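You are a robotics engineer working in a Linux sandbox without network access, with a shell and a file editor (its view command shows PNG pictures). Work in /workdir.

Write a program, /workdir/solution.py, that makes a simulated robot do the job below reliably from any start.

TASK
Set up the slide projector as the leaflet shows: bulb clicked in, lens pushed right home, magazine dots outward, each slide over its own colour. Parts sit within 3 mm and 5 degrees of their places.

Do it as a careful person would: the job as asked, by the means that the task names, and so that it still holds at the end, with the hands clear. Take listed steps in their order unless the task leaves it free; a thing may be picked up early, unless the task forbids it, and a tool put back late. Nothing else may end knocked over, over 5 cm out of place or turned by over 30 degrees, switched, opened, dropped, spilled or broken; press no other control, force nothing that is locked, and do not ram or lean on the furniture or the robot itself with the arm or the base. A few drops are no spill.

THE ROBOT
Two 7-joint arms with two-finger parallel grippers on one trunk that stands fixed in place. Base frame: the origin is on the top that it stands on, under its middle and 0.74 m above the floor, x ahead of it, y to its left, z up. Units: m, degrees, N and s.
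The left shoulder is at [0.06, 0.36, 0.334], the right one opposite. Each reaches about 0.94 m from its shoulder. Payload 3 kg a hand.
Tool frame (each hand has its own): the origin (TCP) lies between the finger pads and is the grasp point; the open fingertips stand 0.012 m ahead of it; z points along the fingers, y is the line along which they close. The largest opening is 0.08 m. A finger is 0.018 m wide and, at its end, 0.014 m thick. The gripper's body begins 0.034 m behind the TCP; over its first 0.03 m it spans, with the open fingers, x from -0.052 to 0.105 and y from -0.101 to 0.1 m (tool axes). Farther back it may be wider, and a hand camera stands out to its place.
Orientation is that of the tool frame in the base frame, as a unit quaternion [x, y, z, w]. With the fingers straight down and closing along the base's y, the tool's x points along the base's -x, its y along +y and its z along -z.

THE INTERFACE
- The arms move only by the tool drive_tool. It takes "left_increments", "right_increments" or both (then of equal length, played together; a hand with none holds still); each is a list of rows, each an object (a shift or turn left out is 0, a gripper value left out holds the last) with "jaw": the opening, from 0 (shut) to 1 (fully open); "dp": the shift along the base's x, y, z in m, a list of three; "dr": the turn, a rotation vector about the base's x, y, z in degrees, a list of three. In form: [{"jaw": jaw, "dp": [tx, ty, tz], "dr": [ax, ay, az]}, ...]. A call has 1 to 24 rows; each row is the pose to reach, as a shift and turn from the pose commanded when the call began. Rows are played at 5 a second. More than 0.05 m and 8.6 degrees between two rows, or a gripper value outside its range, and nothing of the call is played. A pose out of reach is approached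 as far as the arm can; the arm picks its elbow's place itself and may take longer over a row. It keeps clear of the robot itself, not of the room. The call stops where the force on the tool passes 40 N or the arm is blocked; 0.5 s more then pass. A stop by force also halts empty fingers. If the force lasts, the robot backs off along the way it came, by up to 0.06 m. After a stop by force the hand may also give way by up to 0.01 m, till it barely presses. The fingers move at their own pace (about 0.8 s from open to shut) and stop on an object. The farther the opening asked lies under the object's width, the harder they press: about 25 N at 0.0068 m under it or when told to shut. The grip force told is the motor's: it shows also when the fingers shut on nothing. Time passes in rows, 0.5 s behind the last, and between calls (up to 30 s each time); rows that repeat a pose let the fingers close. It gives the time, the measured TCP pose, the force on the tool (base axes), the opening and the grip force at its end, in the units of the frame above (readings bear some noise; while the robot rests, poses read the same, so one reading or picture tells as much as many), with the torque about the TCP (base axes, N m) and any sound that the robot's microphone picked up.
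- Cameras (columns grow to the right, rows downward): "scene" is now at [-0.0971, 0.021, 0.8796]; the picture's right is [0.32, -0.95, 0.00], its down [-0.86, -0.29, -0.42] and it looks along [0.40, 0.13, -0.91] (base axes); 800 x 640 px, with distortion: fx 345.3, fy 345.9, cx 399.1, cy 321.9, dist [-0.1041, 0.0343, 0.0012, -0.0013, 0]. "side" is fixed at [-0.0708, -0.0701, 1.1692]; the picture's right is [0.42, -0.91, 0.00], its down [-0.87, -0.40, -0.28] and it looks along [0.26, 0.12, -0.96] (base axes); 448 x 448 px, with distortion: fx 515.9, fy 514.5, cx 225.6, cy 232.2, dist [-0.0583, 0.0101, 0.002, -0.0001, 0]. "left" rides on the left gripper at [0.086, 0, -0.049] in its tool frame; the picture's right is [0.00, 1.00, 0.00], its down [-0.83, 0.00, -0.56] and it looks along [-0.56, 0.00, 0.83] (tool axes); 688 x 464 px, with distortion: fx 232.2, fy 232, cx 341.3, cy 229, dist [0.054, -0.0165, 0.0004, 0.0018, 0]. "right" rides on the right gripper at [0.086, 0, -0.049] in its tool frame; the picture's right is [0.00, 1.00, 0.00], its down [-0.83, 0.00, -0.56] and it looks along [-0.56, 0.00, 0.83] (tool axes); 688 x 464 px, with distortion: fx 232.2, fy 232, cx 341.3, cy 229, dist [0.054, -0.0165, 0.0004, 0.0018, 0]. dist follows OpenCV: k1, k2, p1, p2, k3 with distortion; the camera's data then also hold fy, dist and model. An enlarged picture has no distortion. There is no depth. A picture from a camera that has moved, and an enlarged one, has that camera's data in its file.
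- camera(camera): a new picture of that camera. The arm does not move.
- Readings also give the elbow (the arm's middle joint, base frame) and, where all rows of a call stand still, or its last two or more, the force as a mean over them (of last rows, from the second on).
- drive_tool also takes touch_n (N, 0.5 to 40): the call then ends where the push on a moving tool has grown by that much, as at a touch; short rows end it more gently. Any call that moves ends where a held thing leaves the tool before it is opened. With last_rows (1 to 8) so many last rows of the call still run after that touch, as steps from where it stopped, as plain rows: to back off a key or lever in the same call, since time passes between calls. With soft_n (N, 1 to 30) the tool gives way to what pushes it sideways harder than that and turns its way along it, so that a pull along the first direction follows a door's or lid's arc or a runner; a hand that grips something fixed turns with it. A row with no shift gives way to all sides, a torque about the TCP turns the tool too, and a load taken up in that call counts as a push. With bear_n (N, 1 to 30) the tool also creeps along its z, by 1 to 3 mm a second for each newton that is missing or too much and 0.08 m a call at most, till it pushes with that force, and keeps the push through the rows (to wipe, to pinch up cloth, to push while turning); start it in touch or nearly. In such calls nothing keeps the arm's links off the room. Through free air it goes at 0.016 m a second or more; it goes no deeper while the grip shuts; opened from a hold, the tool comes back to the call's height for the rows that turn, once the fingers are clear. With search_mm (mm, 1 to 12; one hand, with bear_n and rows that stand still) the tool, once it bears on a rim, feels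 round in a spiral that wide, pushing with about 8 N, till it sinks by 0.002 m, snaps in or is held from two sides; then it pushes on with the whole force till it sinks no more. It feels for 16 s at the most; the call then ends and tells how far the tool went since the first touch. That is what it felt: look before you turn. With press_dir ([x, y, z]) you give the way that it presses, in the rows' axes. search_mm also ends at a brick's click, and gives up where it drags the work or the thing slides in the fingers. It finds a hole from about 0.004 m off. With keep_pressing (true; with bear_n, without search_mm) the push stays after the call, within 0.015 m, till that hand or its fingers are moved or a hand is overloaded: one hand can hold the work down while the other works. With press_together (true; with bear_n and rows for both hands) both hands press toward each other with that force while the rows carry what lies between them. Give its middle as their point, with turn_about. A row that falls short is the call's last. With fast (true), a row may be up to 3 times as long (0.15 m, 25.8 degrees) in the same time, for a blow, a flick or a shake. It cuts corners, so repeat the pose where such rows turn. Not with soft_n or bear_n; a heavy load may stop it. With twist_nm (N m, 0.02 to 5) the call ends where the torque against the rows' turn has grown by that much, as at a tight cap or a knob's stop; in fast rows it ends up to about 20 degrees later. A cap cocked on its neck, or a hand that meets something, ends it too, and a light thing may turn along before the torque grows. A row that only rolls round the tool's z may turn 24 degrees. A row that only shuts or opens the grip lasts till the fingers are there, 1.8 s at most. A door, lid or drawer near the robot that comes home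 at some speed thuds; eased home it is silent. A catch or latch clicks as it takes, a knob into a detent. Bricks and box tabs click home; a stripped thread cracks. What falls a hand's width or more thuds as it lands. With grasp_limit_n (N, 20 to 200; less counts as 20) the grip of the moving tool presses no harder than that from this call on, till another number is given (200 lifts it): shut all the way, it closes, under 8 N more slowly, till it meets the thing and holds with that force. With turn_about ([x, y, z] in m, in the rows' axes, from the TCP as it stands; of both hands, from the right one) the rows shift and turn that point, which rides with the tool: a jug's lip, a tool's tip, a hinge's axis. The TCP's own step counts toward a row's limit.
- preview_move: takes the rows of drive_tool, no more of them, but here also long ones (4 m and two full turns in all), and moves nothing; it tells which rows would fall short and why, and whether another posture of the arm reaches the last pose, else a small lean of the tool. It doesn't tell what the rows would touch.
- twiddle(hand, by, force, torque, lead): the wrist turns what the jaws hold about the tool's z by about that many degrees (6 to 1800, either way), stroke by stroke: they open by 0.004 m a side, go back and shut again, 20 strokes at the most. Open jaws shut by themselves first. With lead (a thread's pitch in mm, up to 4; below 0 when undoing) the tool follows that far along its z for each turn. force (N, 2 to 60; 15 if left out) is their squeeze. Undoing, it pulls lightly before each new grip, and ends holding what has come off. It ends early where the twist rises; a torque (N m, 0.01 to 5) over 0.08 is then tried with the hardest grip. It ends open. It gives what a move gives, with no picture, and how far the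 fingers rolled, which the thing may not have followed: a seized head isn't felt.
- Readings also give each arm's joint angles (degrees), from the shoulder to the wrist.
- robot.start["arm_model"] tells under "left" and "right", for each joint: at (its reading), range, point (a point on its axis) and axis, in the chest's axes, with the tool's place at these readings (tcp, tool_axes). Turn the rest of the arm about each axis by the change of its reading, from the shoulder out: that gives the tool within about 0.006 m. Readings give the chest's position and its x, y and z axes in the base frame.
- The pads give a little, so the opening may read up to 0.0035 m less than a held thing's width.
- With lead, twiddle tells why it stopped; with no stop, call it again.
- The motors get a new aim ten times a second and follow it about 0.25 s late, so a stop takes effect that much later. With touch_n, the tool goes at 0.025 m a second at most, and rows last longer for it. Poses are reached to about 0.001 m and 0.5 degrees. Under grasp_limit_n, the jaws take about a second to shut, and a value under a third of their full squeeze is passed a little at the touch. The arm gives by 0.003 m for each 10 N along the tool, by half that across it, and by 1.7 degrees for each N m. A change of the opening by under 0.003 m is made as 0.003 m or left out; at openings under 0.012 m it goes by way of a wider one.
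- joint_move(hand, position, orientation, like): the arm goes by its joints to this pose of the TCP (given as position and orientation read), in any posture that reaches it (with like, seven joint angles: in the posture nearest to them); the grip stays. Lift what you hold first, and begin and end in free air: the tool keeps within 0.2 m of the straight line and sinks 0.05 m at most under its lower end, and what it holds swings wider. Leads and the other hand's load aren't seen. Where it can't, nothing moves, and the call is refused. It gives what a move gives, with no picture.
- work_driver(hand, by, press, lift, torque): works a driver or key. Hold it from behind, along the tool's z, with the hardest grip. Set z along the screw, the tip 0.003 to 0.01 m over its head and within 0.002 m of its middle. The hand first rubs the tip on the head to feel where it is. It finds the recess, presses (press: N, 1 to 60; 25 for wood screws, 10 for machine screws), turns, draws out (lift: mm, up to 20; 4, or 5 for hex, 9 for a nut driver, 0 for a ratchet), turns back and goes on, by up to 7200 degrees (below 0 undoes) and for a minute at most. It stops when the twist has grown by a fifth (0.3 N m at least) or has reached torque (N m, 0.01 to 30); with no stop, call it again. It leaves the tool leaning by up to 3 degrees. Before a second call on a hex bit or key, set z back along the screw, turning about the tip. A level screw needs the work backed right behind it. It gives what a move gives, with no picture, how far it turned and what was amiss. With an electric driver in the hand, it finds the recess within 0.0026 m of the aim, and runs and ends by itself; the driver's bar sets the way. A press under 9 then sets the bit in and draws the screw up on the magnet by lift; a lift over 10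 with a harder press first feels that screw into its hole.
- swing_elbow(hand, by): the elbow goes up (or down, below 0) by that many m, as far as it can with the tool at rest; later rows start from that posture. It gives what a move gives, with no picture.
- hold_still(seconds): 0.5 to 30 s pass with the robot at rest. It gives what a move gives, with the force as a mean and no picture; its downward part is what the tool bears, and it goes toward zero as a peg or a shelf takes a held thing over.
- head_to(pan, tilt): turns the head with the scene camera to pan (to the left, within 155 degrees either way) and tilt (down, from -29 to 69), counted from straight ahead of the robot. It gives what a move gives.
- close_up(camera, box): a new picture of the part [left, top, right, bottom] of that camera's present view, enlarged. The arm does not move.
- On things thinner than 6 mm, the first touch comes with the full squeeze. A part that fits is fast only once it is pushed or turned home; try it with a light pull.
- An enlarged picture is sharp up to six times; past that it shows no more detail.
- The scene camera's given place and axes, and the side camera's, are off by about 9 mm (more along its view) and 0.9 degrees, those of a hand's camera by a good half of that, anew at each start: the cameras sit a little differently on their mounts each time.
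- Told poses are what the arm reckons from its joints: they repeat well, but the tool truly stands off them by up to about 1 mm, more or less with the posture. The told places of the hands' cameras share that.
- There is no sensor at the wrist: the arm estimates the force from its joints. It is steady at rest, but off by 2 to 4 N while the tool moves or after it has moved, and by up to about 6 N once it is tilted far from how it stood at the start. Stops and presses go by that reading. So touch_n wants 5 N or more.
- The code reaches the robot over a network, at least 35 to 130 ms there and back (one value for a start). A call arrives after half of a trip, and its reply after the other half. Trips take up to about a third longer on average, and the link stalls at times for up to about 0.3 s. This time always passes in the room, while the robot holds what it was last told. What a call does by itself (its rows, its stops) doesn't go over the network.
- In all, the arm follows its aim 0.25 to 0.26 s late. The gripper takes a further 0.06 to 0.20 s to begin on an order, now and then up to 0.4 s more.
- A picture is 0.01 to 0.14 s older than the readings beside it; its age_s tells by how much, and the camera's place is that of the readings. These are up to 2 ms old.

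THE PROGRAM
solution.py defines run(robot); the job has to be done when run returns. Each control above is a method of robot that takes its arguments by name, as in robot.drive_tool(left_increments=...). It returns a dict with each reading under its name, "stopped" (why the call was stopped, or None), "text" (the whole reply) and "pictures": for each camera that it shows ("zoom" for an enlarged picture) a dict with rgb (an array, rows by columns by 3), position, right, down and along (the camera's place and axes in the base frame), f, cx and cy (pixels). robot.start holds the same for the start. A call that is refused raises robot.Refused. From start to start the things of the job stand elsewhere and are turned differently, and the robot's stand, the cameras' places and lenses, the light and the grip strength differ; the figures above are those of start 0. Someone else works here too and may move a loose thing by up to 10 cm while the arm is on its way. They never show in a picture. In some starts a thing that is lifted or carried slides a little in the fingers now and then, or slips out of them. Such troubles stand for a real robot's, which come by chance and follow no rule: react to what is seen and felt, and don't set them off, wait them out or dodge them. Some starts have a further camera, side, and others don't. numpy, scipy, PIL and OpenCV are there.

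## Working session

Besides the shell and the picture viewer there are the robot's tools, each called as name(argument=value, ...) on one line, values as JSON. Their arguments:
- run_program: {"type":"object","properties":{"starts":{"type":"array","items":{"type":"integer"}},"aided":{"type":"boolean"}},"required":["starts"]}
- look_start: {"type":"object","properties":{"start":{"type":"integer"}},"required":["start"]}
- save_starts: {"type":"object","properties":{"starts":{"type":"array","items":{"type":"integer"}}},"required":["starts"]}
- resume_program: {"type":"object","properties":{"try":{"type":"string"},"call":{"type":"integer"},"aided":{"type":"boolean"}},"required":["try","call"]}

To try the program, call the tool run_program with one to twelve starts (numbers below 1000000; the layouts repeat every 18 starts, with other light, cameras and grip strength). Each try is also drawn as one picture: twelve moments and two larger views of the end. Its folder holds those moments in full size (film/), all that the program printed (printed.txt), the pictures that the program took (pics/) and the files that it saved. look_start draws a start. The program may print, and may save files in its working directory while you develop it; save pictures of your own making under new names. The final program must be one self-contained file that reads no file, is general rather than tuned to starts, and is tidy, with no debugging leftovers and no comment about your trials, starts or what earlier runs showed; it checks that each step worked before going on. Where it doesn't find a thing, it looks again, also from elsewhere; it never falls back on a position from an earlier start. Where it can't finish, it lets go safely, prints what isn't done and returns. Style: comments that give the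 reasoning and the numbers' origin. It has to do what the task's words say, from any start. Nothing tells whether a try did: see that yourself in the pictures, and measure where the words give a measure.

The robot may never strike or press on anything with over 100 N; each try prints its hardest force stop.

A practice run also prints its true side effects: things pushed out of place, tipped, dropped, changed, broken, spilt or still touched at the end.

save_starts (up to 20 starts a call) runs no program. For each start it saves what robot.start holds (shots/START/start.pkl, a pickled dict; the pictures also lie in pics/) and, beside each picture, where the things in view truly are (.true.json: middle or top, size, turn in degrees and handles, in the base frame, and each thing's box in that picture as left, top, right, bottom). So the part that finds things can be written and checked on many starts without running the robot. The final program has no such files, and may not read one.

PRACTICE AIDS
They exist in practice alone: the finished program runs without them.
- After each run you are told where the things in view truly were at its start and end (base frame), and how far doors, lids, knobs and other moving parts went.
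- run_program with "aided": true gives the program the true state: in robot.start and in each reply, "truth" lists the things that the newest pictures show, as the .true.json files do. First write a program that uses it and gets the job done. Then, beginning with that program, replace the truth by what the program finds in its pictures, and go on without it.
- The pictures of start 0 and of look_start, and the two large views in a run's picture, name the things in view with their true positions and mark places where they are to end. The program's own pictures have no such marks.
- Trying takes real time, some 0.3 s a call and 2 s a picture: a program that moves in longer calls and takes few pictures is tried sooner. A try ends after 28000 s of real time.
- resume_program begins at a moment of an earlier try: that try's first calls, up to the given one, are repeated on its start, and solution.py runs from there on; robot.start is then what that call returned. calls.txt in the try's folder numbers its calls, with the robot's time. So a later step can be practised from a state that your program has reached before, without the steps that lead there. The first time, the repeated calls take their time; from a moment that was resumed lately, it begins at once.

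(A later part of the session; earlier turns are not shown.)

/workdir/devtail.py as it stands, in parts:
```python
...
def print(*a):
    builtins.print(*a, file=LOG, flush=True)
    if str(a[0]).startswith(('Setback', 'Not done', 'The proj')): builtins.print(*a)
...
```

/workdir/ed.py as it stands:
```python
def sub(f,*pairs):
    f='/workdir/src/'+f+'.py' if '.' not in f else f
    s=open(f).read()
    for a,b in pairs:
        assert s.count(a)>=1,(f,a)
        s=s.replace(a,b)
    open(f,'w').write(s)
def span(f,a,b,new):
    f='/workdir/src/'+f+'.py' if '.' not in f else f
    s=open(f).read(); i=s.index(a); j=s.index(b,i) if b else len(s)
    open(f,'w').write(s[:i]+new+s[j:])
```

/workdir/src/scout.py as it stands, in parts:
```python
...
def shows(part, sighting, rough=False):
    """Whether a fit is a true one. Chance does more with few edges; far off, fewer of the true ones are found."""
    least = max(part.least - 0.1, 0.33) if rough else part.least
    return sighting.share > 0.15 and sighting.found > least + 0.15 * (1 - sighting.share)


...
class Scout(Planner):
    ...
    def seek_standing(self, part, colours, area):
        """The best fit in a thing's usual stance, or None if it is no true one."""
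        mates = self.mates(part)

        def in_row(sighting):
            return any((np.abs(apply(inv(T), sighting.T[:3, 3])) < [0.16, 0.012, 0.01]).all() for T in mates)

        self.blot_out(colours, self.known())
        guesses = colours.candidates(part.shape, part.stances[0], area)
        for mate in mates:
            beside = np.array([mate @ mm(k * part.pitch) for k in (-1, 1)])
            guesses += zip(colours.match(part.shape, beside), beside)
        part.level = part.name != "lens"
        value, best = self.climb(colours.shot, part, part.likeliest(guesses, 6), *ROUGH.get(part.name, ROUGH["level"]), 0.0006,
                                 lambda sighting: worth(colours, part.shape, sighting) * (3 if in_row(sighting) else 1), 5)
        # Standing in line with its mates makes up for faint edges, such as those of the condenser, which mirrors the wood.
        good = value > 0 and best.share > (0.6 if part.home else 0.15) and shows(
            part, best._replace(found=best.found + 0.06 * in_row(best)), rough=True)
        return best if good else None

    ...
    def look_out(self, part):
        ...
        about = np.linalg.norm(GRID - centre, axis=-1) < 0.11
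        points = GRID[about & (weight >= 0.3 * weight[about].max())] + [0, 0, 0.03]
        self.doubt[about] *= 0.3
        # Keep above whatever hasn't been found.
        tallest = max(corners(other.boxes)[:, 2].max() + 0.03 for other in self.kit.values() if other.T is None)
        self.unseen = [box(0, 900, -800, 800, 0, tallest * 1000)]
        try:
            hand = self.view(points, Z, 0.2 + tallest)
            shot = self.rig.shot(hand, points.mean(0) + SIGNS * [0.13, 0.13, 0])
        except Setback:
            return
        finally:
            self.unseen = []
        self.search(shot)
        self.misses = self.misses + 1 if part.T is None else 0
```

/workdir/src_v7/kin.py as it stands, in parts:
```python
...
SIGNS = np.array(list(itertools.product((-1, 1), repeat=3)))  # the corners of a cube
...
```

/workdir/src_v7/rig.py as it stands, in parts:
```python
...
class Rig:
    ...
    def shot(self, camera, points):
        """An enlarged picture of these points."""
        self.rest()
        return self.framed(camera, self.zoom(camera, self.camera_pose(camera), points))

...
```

```bash
cd /workdir; awk '$3=="ok"{print $5}' /tmp/after2 | sort -n | head -3 | tr '\n' ' '; python3 - <<'EOF'
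from ed import *
sub('scout',("""        good = value > 0 and best.share > (0.6 if part.home else 0.15) and shows(
""","""        good = value > 0 and best.share > (0.15 if part.name in ("projector", "lamp block") else 0.6) and shows(
"""),
("shot = self.rig.shot(hand, points.mean(0) + SIGNS * [0.13, 0.13, 0])","shot = self.rig.shot(hand, points.mean(0) + SIGNS * [1, 1, 0] * max(0.13, 1.2 * tallest))"))
EOF
sed -n 283,315p runs/073_start626/calls.txt | tr '\n' ';'; cat > solution.py <<'EOF'
def run(robot):
    s = robot.start
    print([l for l in s.get('text').split('\n') if l.startswith(('time', 'stop', 'right_'))])
    r = robot.camera(camera='scene')
    print([t for t in r.get('truth', []) if 'magazine' in t['name'] or t['name']=='slide projector'])
    robot.close_up(camera='scene', box=[300, 200, 433, 307])
    robot.close_up(camera='side', box=[150, 100, 300, 250])
EOF
```

```text
0.70 0.79 0.82 283 421.2 s hold_still;284 421.3 s close_up;285 421.4 s close_up;286 421.5 s close_up;287 421.6 s close_up;288 424.0 s close_up;289 427.5 s joint_move;290 430.4 s joint_move;291 432.3 s joint_move;292 432.3 s preview_move;293 433.5 s hold_still;294 433.6 s close_up;295 434.3 s close_up;296 437.4 s drive_tool;297 438.6 s hold_still;298 438.6 s close_up;299 439.2 s close_up;300 441.6 s drive_tool;301 442.5 s drive_tool;302 443.7 s hold_still;303 443.8 s close_up;304 444.5 s close_up;305 446.9 s drive_tool;306 464.1 s drive_tool;307 465.0 s drive_tool;308 466.8 s drive_tool;309 467.9 s hold_still;310 469.0 s joint_move;311 471.9 s joint_move;312 474.8 s joint_move;313 476.5 s joint_move;314 477.7 s hold_still;315 477.7 s close_up;
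```

resume_program(try="073_start626", call=303, aided=true)

```text
start 626: the program ran to its end; ended at 444 s after 3 calls; force stops 0; side effects: projector magazine is still touched; picture: runs/075_start626/film.png
truly, at the start (base frame, m): slide projector middle [0.287, 0.065, 0.059], turned 178.0 degrees; condenser lens middle [0.228, 0.265, 0.03], turned -81.0 degrees; heat filter middle [0.235, 0.221, 0.03], turned -81.0 degrees; lamp house cover middle [0.401, 0.257, 0.048], turned 100.0 degrees; projection lens middle [0.415, -0.106, 0.023], turned 92.0 degrees; slide magazine middle [0.448, -0.285, 0.014], turned 93.0 degrees; red slide middle [0.168, -0.253, 0.029], turned -112.0 degrees; white slide middle [0.208, -0.152, 0.029], turned -112.0 degrees; blue slide middle [0.154, -0.286, 0.029], turned -112.0 degrees; yellow slide middle [0.194, -0.186, 0.029], turned -112.0 degrees; green slide middle [0.181, -0.219, 0.029], turned -112.0 degrees; projector bulb middle [0.079, 0.241, 0.014], turned 179.0 degrees; leaflet middle [0.582, 0.014, 0.133], turned -93.0 degrees
truly, at the end (base frame, m): slide projector middle [0.287, 0.065, 0.059], turned 178.0 degrees; condenser lens middle [0.34, 0.021, 0.084], turned 178.0 degrees; heat filter middle [0.304, 0.022, 0.084], turned 178.0 degrees; lamp house cover middle [0.341, 0.02, 0.098], turned 178.0 degrees; projection lens middle [0.211, 0.026, 0.083], turned 178.0 degrees; slide magazine middle [0.267, 0.12, 0.082], turned 178.0 degrees; red slide middle [0.168, -0.253, 0.029], turned -112.0 degrees; white slide middle [0.208, -0.152, 0.029], turned -112.0 degrees; blue slide middle [0.154, -0.286, 0.029], turned -112.0 degrees; yellow slide middle [0.194, -0.186, 0.029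], turned -112.0 degrees; green slide middle [0.181, -0.219, 0.029], turned -112.0 degrees; projector bulb middle [0.379, 0.019, 0.088], turned 34.0 degrees; glass rack middle [0.231, 0.243, 0.01], turned -81.0 degrees; lamp block middle [0.21, 0.395, 0.01], turned -90.0 degrees; lens cradle middle [0.375, -0.175, 0.008], turned -90.0 degrees; leaflet middle [0.582, 0.014, 0.133], turned -93.0 degrees
[]
[{'name': 'slide projector', 'centre': [0.287, 0.065, 0.059], 'size': [0.25, 0.19, 0.118], 'yaw': 178.0, 'tilt': 0, 'foot_top_z': [0.0, 0.118]}, {'name': 'slide magazine', 'centre': [0.267, 0.12, 0.082], 'size': [0.118, 0.058, 0.028], 'yaw': 178.0, 'tilt': 7, 'foot_top_z': [0.065, 0.1]}]
```

```bash
cd /workdir && ls && wc -l src/*.py && cat build.py
```

```text
a.py
az.json
ba.py
build.py
cache
cand_v7.py
chk.py
chk2.py
cl.py
dev.py
devtail.py
dropper.py
dump.py
dv.py
e1.py
e2.py
e3.py
e4.py
e5.py
e6.py
e7.py
e8.py
e9.py
e90.py
ed.py
ends.pkl
ends1.txt
ends2.txt
ex.py
feet_med.pkl
footdata.pkl
good_v4.py
good_v6.py
good_v7.py
layouts.json
lg.sh
m.jpg
m_fing.py
m_parts.py
m_proj.pkl
m_proj.py
m_proj2.pkl
m_proj2.py
measure.py
mkdrop.sh
mkres.py
mont.py
mounts.pkl
o1.txt
o2.txt
old_job.txt
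pics
probe.py
probe2.py
probe3.py
rect.py
runs
s1
s2
scene_true.pkl
shots
show.py
solution.py
src
src_v1
src_v2
src_v3
src_v4
src_v5
src_v5pre
src_v6
src_v6pre
src_v7
st5.py
start0
stats.py
summ.py
sv.py
t10.py
t11.py
t12.py
t13.py
t14.py
t15.py
t16.py
t17.py
t18.py
t19.py
t2.py
t20.py
t21.py
t22.py
t23.py
t24.py
t25.py
t26.py
t27.py
t28.py
t29.py
t3.py
t30.py
t31.py
t32.py
t33.py
t34.py
t35.py
t36.py
t37.py
t38.py
t39.py
t4.py
t40.py
t41.py
t42.py
t43.py
t44.py
t45.py
t46.py
t47.py
t48.py
t49.py
t5.py
t50.py
t51.py
t52.py
t52.txt
t53.py
t54.py
t55.py
t56.py
t57.py
t6.py
t60.py
t61.py
t62.py
t63.py
t64.py
t65.py
t66.py
t67.py
t68.py
t69.py
t7.py
t70.py
t71.py
t72.py
t73.py
t74.py
t75.py
t76.py
t77.py
t8.py
t80.py
t81.py
t9.py
t90.py
t91.py
t92.py
t93.py
t94.py
t95.py
t_kin.py
t_plan.py
topview.py
v
woods.pkl
x1.py
x10.py
x2.py
x3.py
x4.py
x5.py
x6.py
x7.py
x8.py
x9.py
   283 src/edges.py
    23 src/head.py
   492 src/job.py
   152 src/kin.py
   211 src/kit.py
   206 src/parts.py
   332 src/plan.py
   178 src/rig.py
   273 src/room.py
   448 src/scout.py
   172 src/search.py
  2770 total
import sys,json,glob
mods='head kin room edges parts search rig kit plan scout job'.split()
src=''.join(open(f'src/{m}.py').read() for m in mods)
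def load(s): return json.load(open('layouts.json'))[str(s)]
for tail in sys.argv[1:]:
    src+=open(tail).read().replace('%LAYOUT%',repr({s:load(s) for s in range(18)}))
open('solution.py','w').write(src)
```

```bash
cd /workdir && diff -r src src_v7; cat src/job.py
```

```text
diff -r src/parts.py src_v7/parts.py
203d202
<     s.paint("not white", -195, 195, -125, -115, 0, 0)
diff -r src/scout.py src_v7/scout.py
9c9
< ROUGH = {"leaflet": ([0.015, 0.015, 0.006, 0.3, 0.3, 3], 0.03), "projector": ([0.006, 0.006, 0.001, 0.2, 0.2, 3], 0.014),
---
> ROUGH = {"leaflet": ([0.015, 0.015, 0.001, 0.1, 0.1, 3], 0.03), "projector": ([0.006, 0.006, 0.001, 0.2, 0.2, 3], 0.014),
293c293
<         good = value > 0 and best.share > (0.15 if part.name in ("projector", "lamp block") else 0.6) and shows(
---
>         good = value > 0 and best.share > (0.6 if part.home else 0.15) and shows(
442c442
<             shot = self.rig.shot(hand, points.mean(0) + SIGNS * [1, 1, 0] * max(0.13, 1.2 * tallest))
---
>             shot = self.rig.shot(hand, points.mean(0) + SIGNS * [0.13, 0.13, 0])


# ---------------------------------------------------------------- doing the job
CLICK = (22, 32)  # N; the bulb's socket takes it at some 15, and no push fit needs over 30
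DOTS = np.array([[PITCH * (k - 2), -29.3, 17.5] for k in range(5)]) / 1000  # their middles, in the magazine's frame


class Job(Scout):
    allotted = False  # whether the dots of the magazine in its tray have been read

    def move(self, hand, poses, step=0.02, **options):
        trouble = self.rig.glide(hand, poses, step, **options)
        if trouble:
            raise Setback(f"the {hand} hand didn't get there: {trouble}")

    def withdraw(self, hand):
        """Draw the open fingers straight back, slowly at first; where the arm can't follow that, lift them off."""
        rig, tool = self.rig, self.rig.tool(hand)
        rig.glide(hand, [tool @ shift(z=-back) for back in (0.003, 0.008, 0.015, 0.025, HOVER)])
        if apart(rig.tool(hand), tool)[0] < CLEAR - 0.01:
            rig.glide(hand, [shift(z=up) @ rig.tool(hand) for up in (0.005, 0.015, CLEAR)], 0.01, touch_n=TOUCH)

    def grasp(self, hand, part, T, grip, visit):
        """From the visit's first pose, close the fingers on the part, which was seen at T."""
        rig = self.rig
        hold, opening = visit.choice
        tool = T @ hold
        try:
            self.move(hand, [tool @ shift(z=-0.06)])
            if isinstance(part, Plate) and abs(hold[0, 2]) > 0.9:
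                # Beside a plate that lies flat, the fingertips feel for the ground and stay just clear of it.
                self.move(hand, [tool @ shift(z=-0.004)], 0.005, touch_n=TOUCH)
                if rig.glide(hand, [tool @ shift(z=0.008)], 0.0007, touch_n=TOUCH):
                    hold = hold @ shift(z=(inv(tool) @ rig.tool(hand))[2, 3] - 0.0005)
            if rig.glide(hand, [T @ hold], 0.005, touch_n=TOUCH):
                self.snags.append(T @ hold)
                raise Setback(f"something is in the way of the fingers at the {part.name}")
            rig.jaws(hand, 0)
            if not self.fills(hand, grip):
                rig.jaws(hand, opening)
                raise Setback(f"the fingers missed the {part.name}")
        except Setback:
            rig.glide(hand, [tool @ shift(z=-HOVER)], 0.01)
            part.sure = False
            raise
        self.failures.pop()
        part.holder, part.T, part.grip, part.fast, part.alarms = hand, inv(hold), grip, False, 0

    def fills(self, hand, grip):
        """Whether the opening fits this grip. The pads give by up to 3.5 mm (on a slide, by one); a long part may lie askew."""
        return max(grip.width - 0.004, 0.001) < self.rig.width(hand) < 1.04 * grip.width + 0.002

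    def pick(self, part, aside=False):
        rig = self.rig
        self.empty_hands()
        for _ in range(6):
            _, hand, grip, visit = self.plan_pick(part, aside=aside)
            if hand is None:
                self.clear_way(part)
                continue
            self.park(OTHER[hand])
            self.visit(hand, visit, visit.choice[1])
            before = self.where(part)
            self.find(hand, part)
            distance, angle = apart(before, self.where(part))
            if distance < 0.006 and angle < 5 and self.has_room(hand, part, *visit.choice):
                break
            self.failures.pop()
        else:
            raise Setback(f"no hand gets at the {part.name}")
        # A part that is in its seat, or on the way in, comes out the way it went in.
        home, mouth = self.where(part.home), np.array(part.entry[-1]) / 1000
        offset = (inv(home) @ self.where(part) - part.seat)[:3, 3]
        inside = np.linalg.norm(np.cross(offset, unit(mouth))) < 0.008 and 0 < (mouth - offset) @ unit(mouth) < 0.08
        out = home[:3, :3] @ unit(mouth) * ((mouth - offset) @ unit(mouth)) if inside else 0.006 * Z
        self.grasp(hand, part, self.where(part), grip, visit)
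        part.sure = part.level or not isinstance(part, Plate)  # an edge-on look tells enough only of a plate that stood level
        way = [shift(*step) @ rig.tool(hand) for step in (0.002 * unit(out), out, out + 0.054 * Z)]
        roofed = self.room_gap(hand, way[-1]) < 0  # the leaflet leans out over the table
        self.move(hand, way[:-1] if roofed else way, 0.01)
        if roofed:
            self.edge_out(hand)

    def empty_hands(self):
        for hand in OTHER:
            for part in self.load(hand):
                self.set_down(part)

    def has_room(self, hand, part, hold, opening):
        """Whether the way to this hold is still free, once the things close to it have been measured too."""
        tool = self.where(part) @ hold
        boxes, halves = stacked(hand_boxes(opening))
        boxes = np.array(sampled([tool @ shift(z=-HOVER), tool]))[:, None] @ boxes

        def gap(other):
            return box_gap(boxes, halves, *stacked(placed(self.where(other), other.boxes))).min()

        others = [other for other in self.known() if other is not part and other.holder not in OTHER]
        for other in others:
            if other.holder is None and not other.sure and gap(other) < 0.012:
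                self.refine(hand, other)
        return all(gap(other) > 0 for other in others)

    def clear_way(self, part):
        """Where there is no room to take a part, set aside a neighbour whose turn is still to come, or else draw the part out."""
        if self.next_part() is not part:
            raise Hitch(f"the {part.name} has to wait for room")
        others = [other for other in self.steps if other is not part and other.holder is None and not isinstance(other, Plate)]
        for other in sorted(others, key=lambda other: apart(other.T, self.where(part))[0])[:2]:
            if self.plan_pick(part, [other])[1] and self.plan_pick(other, aside=True)[1]:
                self.pick(other, aside=True)
                self.check_hold(other)
                return self.set_down(other)
        self.drag(part)

    def drag(self, part):
        """Slide a part along the table, with the shut fingertips bearing lightly on it."""
        rig, (hand, visit) = self.rig, self.plan_drag(part)
        if visit.poses is None:
            raise Setback(f"no hand has room to take the {part.name}")
        move, tool, before = visit.choice, visit.poses[1], self.where(part)
        self.dead_ends.append(before[:2, 3])
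        self.park(OTHER[hand])
        rig.jaws(hand, 0)
        self.visit(hand, visit)
        self.find(hand, part)
        if apart(before, self.where(part))[0] > 0.006:
            return
        try:
            self.move(hand, [tool @ shift(z=-0.015)], 0.005, touch_n=TOUCH)
            if not rig.glide(hand, [tool @ shift(z=0.008)], 0.001, touch_n=TOUCH):
                raise Setback(f"the fingertips don't meet the {part.name}")
            start = rig.tool(hand)
            rig.glide(hand, [move @ start], 0.0065, bear_n=TOUCH, press_dir=[0, 0, -1], touch_n=2.5 * TOUCH)
            part.T = shift(*(rig.tool(hand) - start)[:2, 3]) @ part.T
        finally:
            part.level = part.sure = False
            self.withdraw(hand)
        self.inspect(part)

    def check_hold(self, part):
        """See how the part lies in the fingers. It can slide between the pads, and swing about their line."""
        hand = part.holder
        self.rig.rest()
        if self.rig.width(hand) < 0.001:
            self.lose(part)
            raise Setback(f"the {part.name} has slipped out")
        if part.edge_on():
            return
        tool, T = self.rig.tool(hand), self.where(part)
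        sighting = self.measure(self.picture(hand, part, 0.008), part, [0.002, 0.0003, 0.002, 1, 3, 1], 0.005, tool)
        if part.blindness(inv(part.T)):
            aside = np.cross(sighting.T[:3, 3] - T[:3, 3], unit(T[:3, 3] - apply(tool, HAND_EYE)))
            part.sure &= shows(part, sighting) and np.linalg.norm(aside) < 0.0015
            return
        if sighting.found < part.least + 0.12:
            pads = tool @ shift(z=PAD)
            swings = [pads @ turn("y", angle) @ inv(pads) @ T for angle in (0, 12, -12, 25, -25, 40, -40, 55, -55, 75, -75)]
            wider = self.climb(self.picture(hand, part, 0.025), part, swings, [0.005, 0.0005, 0.005, 2, 8, 2], 0.01, 0.00025,
                               lambda sighting: sighting.found * min(sighting.share, 0.6), 15, pads)[1]
            sighting = wider if wider.found > 1.5 * sighting.found else sighting  # among so many poses, chance does more
        if not shows(part, sighting):
            part.grip = part.grip._replace(cost=np.inf)
            raise Hitch(f"the {part.name} has slipped")
        distance, angle = apart(sighting.T, T)
        if distance > 0.0012 or angle > 1.7:  # less than that is the fit's own scatter
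            self.note(part, sighting.T, hand)
        part.sure = not part.blindness(inv(part.T))

    def end_shows(self, plate):
        """Whether a plate that stands edge-on to the hand's camera ends where it should."""
        shot, T = self.picture(plate.holder, plate, 0.008), self.where(plate)
        tips = apply(T, SIGNS * plate.boxes[0][1] * [0, 1, 1])
        tip = tips[np.argmin(shot.project(tips)[:, 1])]
        beyond = unit(np.cross(shot.pose[:3, 0], tip - shot.eye))
        along = np.arange(-0.005, 0.004, 0.0002)
        shown = shot.sample(shot.channels, shot.project(tip + along[:, None] * beyond))
        # The end is the first sharp step in colour. It measures 0.2 at least, and the edge of a shadow under 0.1.
        steps = np.linalg.norm((shown[4:] - shown[:-4]) * [0.4, 1, 1], axis=1)
        ended = steps > np.clip(0.55 * steps.max(), 0.1, 0.2)
        if not shot.sees(tip[None], self.screens(tip, plate))[0] or not (ended.any() or plate.level):
            return True
        end = along[2 + np.argmax(ended) + np.argmax(steps[np.argmax(ended):][:5])]
        # Its corner is rounded by 0.2 mm; what the other hand has measured may be off by a further millimetre.
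        return abs(end + 0.0002) < (0.0013 if plate.level else 0.0021)

    def show_side(self, part):
        """Where a part stands edge-on or end-on to its holder's camera, only the other one sees how it lies."""
        hand, side = part.holder, np.sign(FOOT[part.holder][1])
        # The fingers point toward the other arm or ahead, one above the other.
        ways = [(dip / 25, [shift(x, side * 0.05, 0.22) @ turn("z", yaw) @ turn("y", 90 + dip) @ turn("z", roll)], None)
                for x in (0.32, 0.42) for yaw in (0, -45 * side, -90 * side) for dip in (10, 25, 40) for roll in (90, -90)]
        visit = self.best_visit(self.space(hand), ways, self.hull(hand))
        if visit.poses is None:
            raise Setback(f"the {part.name} can't be held up")
        self.park(OTHER[hand])
        self.visit(hand, visit)
        T, pads = self.where(part), self.rig.tool(hand) @ shift(z=PAD)
        viewer = self.view(corners(placed(T, part.boxes)), np.sign(pads[2, 1]) * pads[:3, 1], 0.18, part)
        swings = [pads @ turn("y", angle) @ inv(pads) @ T for angle in (0, 15, -15, 30, -30)]
        sighting = self.climb(self.picture(viewer, part, 0.02), part, swings, [0.005, 0.001, 0.005, 1, 8, 1], 0.012, 0.00025,
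                              lambda sighting: sighting.found * min(sighting.share, 0.8), 10, pads)[1]
        if sighting.share < 0.5 or not shows(part, sighting):
            raise Hitch(f"the {viewer} hand doesn't see the {part.name}")
        self.failures.pop()
        self.note(part, sighting.T, hand)
        part.sure = True

    def set_down(self, part):
        rig, hand = self.rig, part.holder
        visit = self.plan_rest(part)
        if visit.poses is None:
            raise Setback(f"there is no room to set the {part.name} down")
        self.park(OTHER[hand])
        self.visit(hand, visit)
        low = visit.poses[-1]
        if not rig.glide(hand, [shift(z=0.008) @ low], 0.004, touch_n=TOUCH):
            rig.glide(hand, [shift(z=-0.026) @ low], 0.0015, touch_n=TOUCH)
        self.failures.pop()
        rig.jaws(hand, rig.width(hand) + 0.012)
        self.note(part, visit.choice, None)
        part.level = part.sure = False
        self.withdraw(hand)
        self.find(hand, part)

    def hand_over(self, part, grip, give, take):
        rig, giver, taker = self.rig, part.holder, OTHER[part.holder]
        self.park(taker)
        self.visit(giver, give)
        self.check_hold(part)
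        self.visit(taker, take, take.choice[1])
        sighting = self.measure(self.picture(taker, part, 0.005), part, [0.0015] * 3 + [1.5] * 3, 0.005)
        if not shows(part, sighting) or sighting.found < part.least + 0.12:  # so close and in free air, a true fit is a good one
            raise Hitch(f"the {taker} hand doesn't see the {part.name}")
        width = part.grip.width
        self.grasp(taker, part, sighting.T, grip, take)
        self.failures.pop()
        rig.jaws(giver, width + 0.008)
        self.withdraw(giver)

    def check_home(self, hand, part, near):
        """Measure the part's home anew, as a whole or near the seat, which is what the hand has to hit."""
        home = part.home
        around = placed(pose(part.seat[:3, 3]), [box(-70, 70, -70, 70, -35, 10)]) if near else home.boxes
        shot = self.rig.shot(hand, corners(placed(self.where(home), around)))
        spread, reach = ([0.001, 0.001, 0.0005, 0.1, 0.1, 0.2], 0.003) if near else ([0.003, 0.003, 0.0007, 0.1, 0.1, 1], 0.007)
        sighting = self.measure(shot, home, spread, reach, seeds=range(3))
        if sighting.share > 0.1 and sighting.found > home.least:
            self.note(home, sighting.T, home.holder)
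        elif sighting.share > 0.1 and not near:
            home.sure = False
            raise Setback(f"the {home.name} isn't where it was")

    def push_home(self, hand, part, landing, feel):
        """From the mouth of its seat, ease the part in until it touches. Gives whether that was at the end."""
        rig = self.rig
        *_, near, seated = self.entry_poses(part, landing, part.T)
        way, depth = unit(seated[:3, 3] - near[:3, 3]), apart(seated, near)[0]

        def short():
            return (seated[:3, 3] - rig.tool(hand)[:3, 3]) @ way

        def astray():
            return np.linalg.norm(np.cross(seated[:3, 3] - rig.tool(hand)[:3, 3], way))

        def push(distance, step, force):
            return rig.glide(hand, [shift(*way * distance) @ rig.tool(hand)], step, touch_n=force)

        rig.sounds.clear()
        if not rig.glide(hand, [near, near, shift(*way * -0.004) @ seated], 0.003, touch_n=TOUCH):
            push(0.012, 0.001, TOUCH)
        if feel and short() > part.slack and rig.width(hand) > 0.001:
            rig.do("drive_tool", **{hand + "_increments": [{"dp": [0, 0, 0]}] * 2},
                   bear_n=TOUCH, search_mm=4, press_dir=way.tolist())
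            if short() < depth - 0.008 and astray() < 0.005:
                push(short() + 0.008, 0.001, TOUCH)
        for force in CLICK if part.name == "bulb" and short() < 0.009 and astray() < 0.005 else ():  # its base is 11 mm long
            if "snap" not in rig.sounds:
                push(0.014, 0.001, force)
        if astray() < 0.005 and ("snap" in rig.sounds if part.name == "bulb" else short() < part.slack):
            return True
        rig.glide(hand, [shift(*way * (short() - depth)) @ rig.tool(hand)], 0.005)
        return False

    def put_in(self, part, visit):
        rig, hand, landing = self.rig, part.holder, visit.choice
        self.park(OTHER[hand])
        self.visit(hand, visit)
        self.check_hold(part)
        self.check_home(hand, part, False)
        way = self.entry_poses(part, landing, part.T)[:-1]
        self.move(hand, way, 0.005, touch_n=TOUCH)
        edge_on = part.edge_on()
        try:
            for feel in (False, True):
                self.check_hold(part)
                # After the other hand has looked twice, the touch may decide.
                if not part.sure or edge_on and part.alarms < 2 and not self.end_shows(part):
                    part.alarms += 1
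                    raise Hitch(f"the {part.name} seems to have slipped")
                self.check_home(hand, part, True)
                if self.push_home(hand, part, landing, feel):
                    break
            else:
                raise Setback(f"the {part.name} doesn't go in")
        except Setback:
            rig.glide(hand, way[::-1], 0.01)
            raise
        self.failures.pop()
        rig.jaws(hand, part.grip.width + part.play)
        part.holder, part.T = part.home, part.seated(landing)
        part.fast, part.level, part.sure = True, False, False
        self.withdraw(hand)
        self.check_home(hand, part, True)
        if edge_on:
            self.inspect(part)
        else:
            sighting = self.measure(self.picture(hand, part, 0.006), part, [0.002] * 3 + [2] * 3, 0.006)
            if not shows(part, sighting):
                raise Setback(f"the {part.name} doesn't show in its place")
            self.note(part, sighting.T, part.home)
        if not self.sits_home(part):
            raise Setback(f"the {part.name} isn't right home")

    def sits_home(self, part):
        """Whether a part, as just measured, is in its seat; then it counts as put in.

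        The seat holds a part true, so the bounds only allow for the measuring. The bulb has to have clicked.
        """
        seen = inv(self.where(part.home)) @ self.where(part)
        seat = min((part.seated(landing) for _, landing in part.landings), key=lambda T: apart(T, seen)[1])
        distance, angle = apart(seat, seen)
        part.sure = distance < 0.0035 and angle < 8 and (part.fast or part.name != "bulb")
        if part.sure:
            part.holder, part.T, part.level = part.home, seat, True
        return part.sure

    def read_dots(self, magazine):
        """The colours along the side of the magazine that is taken for its front, or None if it is bare."""
        T = self.where(magazine)
        hand = self.view(apply(T, DOTS), -T[:3, 1], 0.2, magazine)
        self.find(hand, magazine)
        shot = self.picture(hand, magazine, 0.03)
        dots = shot.project(apply(self.where(magazine), DOTS[:, None] + 0.003 * SIGNS * [1, 0, 1]))
        # Shade dims and tints all the dots alike, so only their differences count.
        shown = shot.sample(Colours(shot).channels, dots).mean(1)
        shown -= shown.mean(0)
        if shown[:, 1].std() < 0.25:  # in warmth the dots scatter by 0.8, a bare side by 0.02
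            return None
        return max(itertools.permutations(COLOURS), key=lambda order: (shown * [PAINTS[colour][:3] for colour in order]).sum())

    def face_dots(self, magazine):
        """The magazine's two sides differ only by the dots; look until they have been seen."""
        bare = []
        for _ in range(2):
            try:
                if self.read_dots(magazine):
                    return
                bare.append(magazine.T)
            except Setback:
                if magazine.T is None:
                    raise
            magazine.T = magazine.T @ HALF_TURN
        if bare:
            magazine.T = bare[-1] @ HALF_TURN  # the side that can't be seen

    def install(self, part):
        """Take a part and put it in, with changes of grip if need be."""
        if not part.home.sure:
            self.inspect(part.home)
        if part.holder not in OTHER and not (part.level and part.holder is None):
            if not part.sure:
                self.inspect(part)
            if self.sits_home(part):
                return
        if part.name == "magazine" and part.holder is None:
            self.face_dots(part)
        for changes in range(6):
            if part.holder not in OTHER:
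                self.pick(part)
            self.check_hold(part)
            if not part.sure:
                self.show_side(part)
            visit = self.seat_visit(part.holder, part, part.T, part.grip.width) if part.seats_with(part.grip) else NOWHERE
            bearable = visit.cost - 3 * changes  # each change of grip makes the next one less welcome
            rests = part.rests_with(part.grip)
            if bearable > (RELAY_COST if rests else HANDOVER_COST + 3):
                cost, *meeting = [np.inf] if rests else self.plan_handover(part)
                if cost + HANDOVER_COST < bearable:
                    self.hand_over(part, *meeting)
                    continue
                if visit.poses is None or rests:
                    self.set_down(part)
                    continue
            return self.put_in(part, visit)
        raise Setback(f"no hand can put the {part.name} in")

    def allot_slots(self, magazine):
        """Read the dots of the magazine in its tray; each slide belongs over its own colour."""
        order = self.read_dots(magazine)
        if order is None:
            magazine.T, magazine.sure = magazine.T @ HALF_TURN, False
            raise Setback("the magazine's dots don't face outward")
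        for dot, colour in zip(DOTS, order):
            self.kit[colour + " slide"].seat[0, 3] = dot[0]
        self.allotted = True

    def recover(self, undisturbed):
        """See what the hands still hold, and where everything else is."""
        rig = self.rig
        rig.rest()
        for hand in OTHER:
            for part in self.load(hand):
                part.level = part.sure = False
                if rig.width(hand) < 0.001:
                    self.lose(part)
        # A survey takes the hands out past the table's edge, which is no place for a load if it can be helped.
        if not (undisturbed and any(self.load(hand) for hand in OTHER)):
            self.survey()
            # The head may be wrong about what has fallen, which would spoil the plans for the other parts too.
            for part in self.todo():
                if part.holder is None and part.last is not None and not (part.level or part.sure):
                    self.inspect(part)
        if any(part.holder in OTHER and part.grip.cost == np.inf for part in self.steps):
            self.empty_hands()

    def todo(self):
        return [part for part in self.steps if not (part.holder is part.home and part.sure)]

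    def next_part(self):
        """The leaflet leaves the slides' order free, so one that is easy to get at goes first."""
        todo = self.todo()
        if todo[0].home.name != "magazine":
            return todo[0]
        for part in todo:
            if part.holder is not None:
                return part
        costs = []
        for part in todo:
            costs.append(min(self.plan_pick(part)[0], 1000 + part.level))  # with no room for any, a fallen one is to blame
            if costs[-1] < 10:
                break
        return todo[int(np.argmin(costs))]

    def prepare(self):
        """Get the arms out of the head's view, over whatever may stand there, and align the hands' cameras."""
        self.unseen = [box(420, 800, -500, 500, 0, 268), box(50, 650, -700, 700, 0, 120)]
        self.park_both()
        for hand in OTHER:
            if not self.rig.calibrate(hand):
                raise Setback(f"the {hand} camera doesn't make out the fingers")
        self.rig.do("head_to", pan=0, tilt=66)

    def work(self, undisturbed):
        """Go on from whatever state things are in, until a last look from the head finds nothing amiss."""
        magazine = self.kit["magazine"]
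        if self.table is None:
            self.prepare()
        for _ in range(3):
            self.recover(undisturbed)
            if not self.todo():
                return
            while self.todo():
                if magazine in self.todo():
                    self.allotted = False
                if self.todo()[0].home is magazine and not self.allotted:
                    self.allot_slots(magazine)
                self.install(self.next_part())

    def run(self):
        """Give up only after a dozen setbacks with no step gained."""
        setbacks, least, undisturbed = 0, len(self.steps), False
        while setbacks < 12:
            try:
                self.work(undisturbed)
                break
            except Setback as setback:
                print(f"Setback: {setback}.")
                setbacks = setbacks + 1 if len(self.todo()) >= least else 1
                least = min(least, len(self.todo()))
                undisturbed = isinstance(setback, Hitch) and setbacks < 5
        for leave in (self.empty_hands, self.park_both):
            try:
                leave()
            except Setback as setback:
                print(f"Setback: {setback}.")
        left = ", ".join(part.name for part in self.todo())
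        print(f"Not done: {left}." if left else "The projector is set up.")


def run(robot):
    Job(Rig(robot)).run()
```

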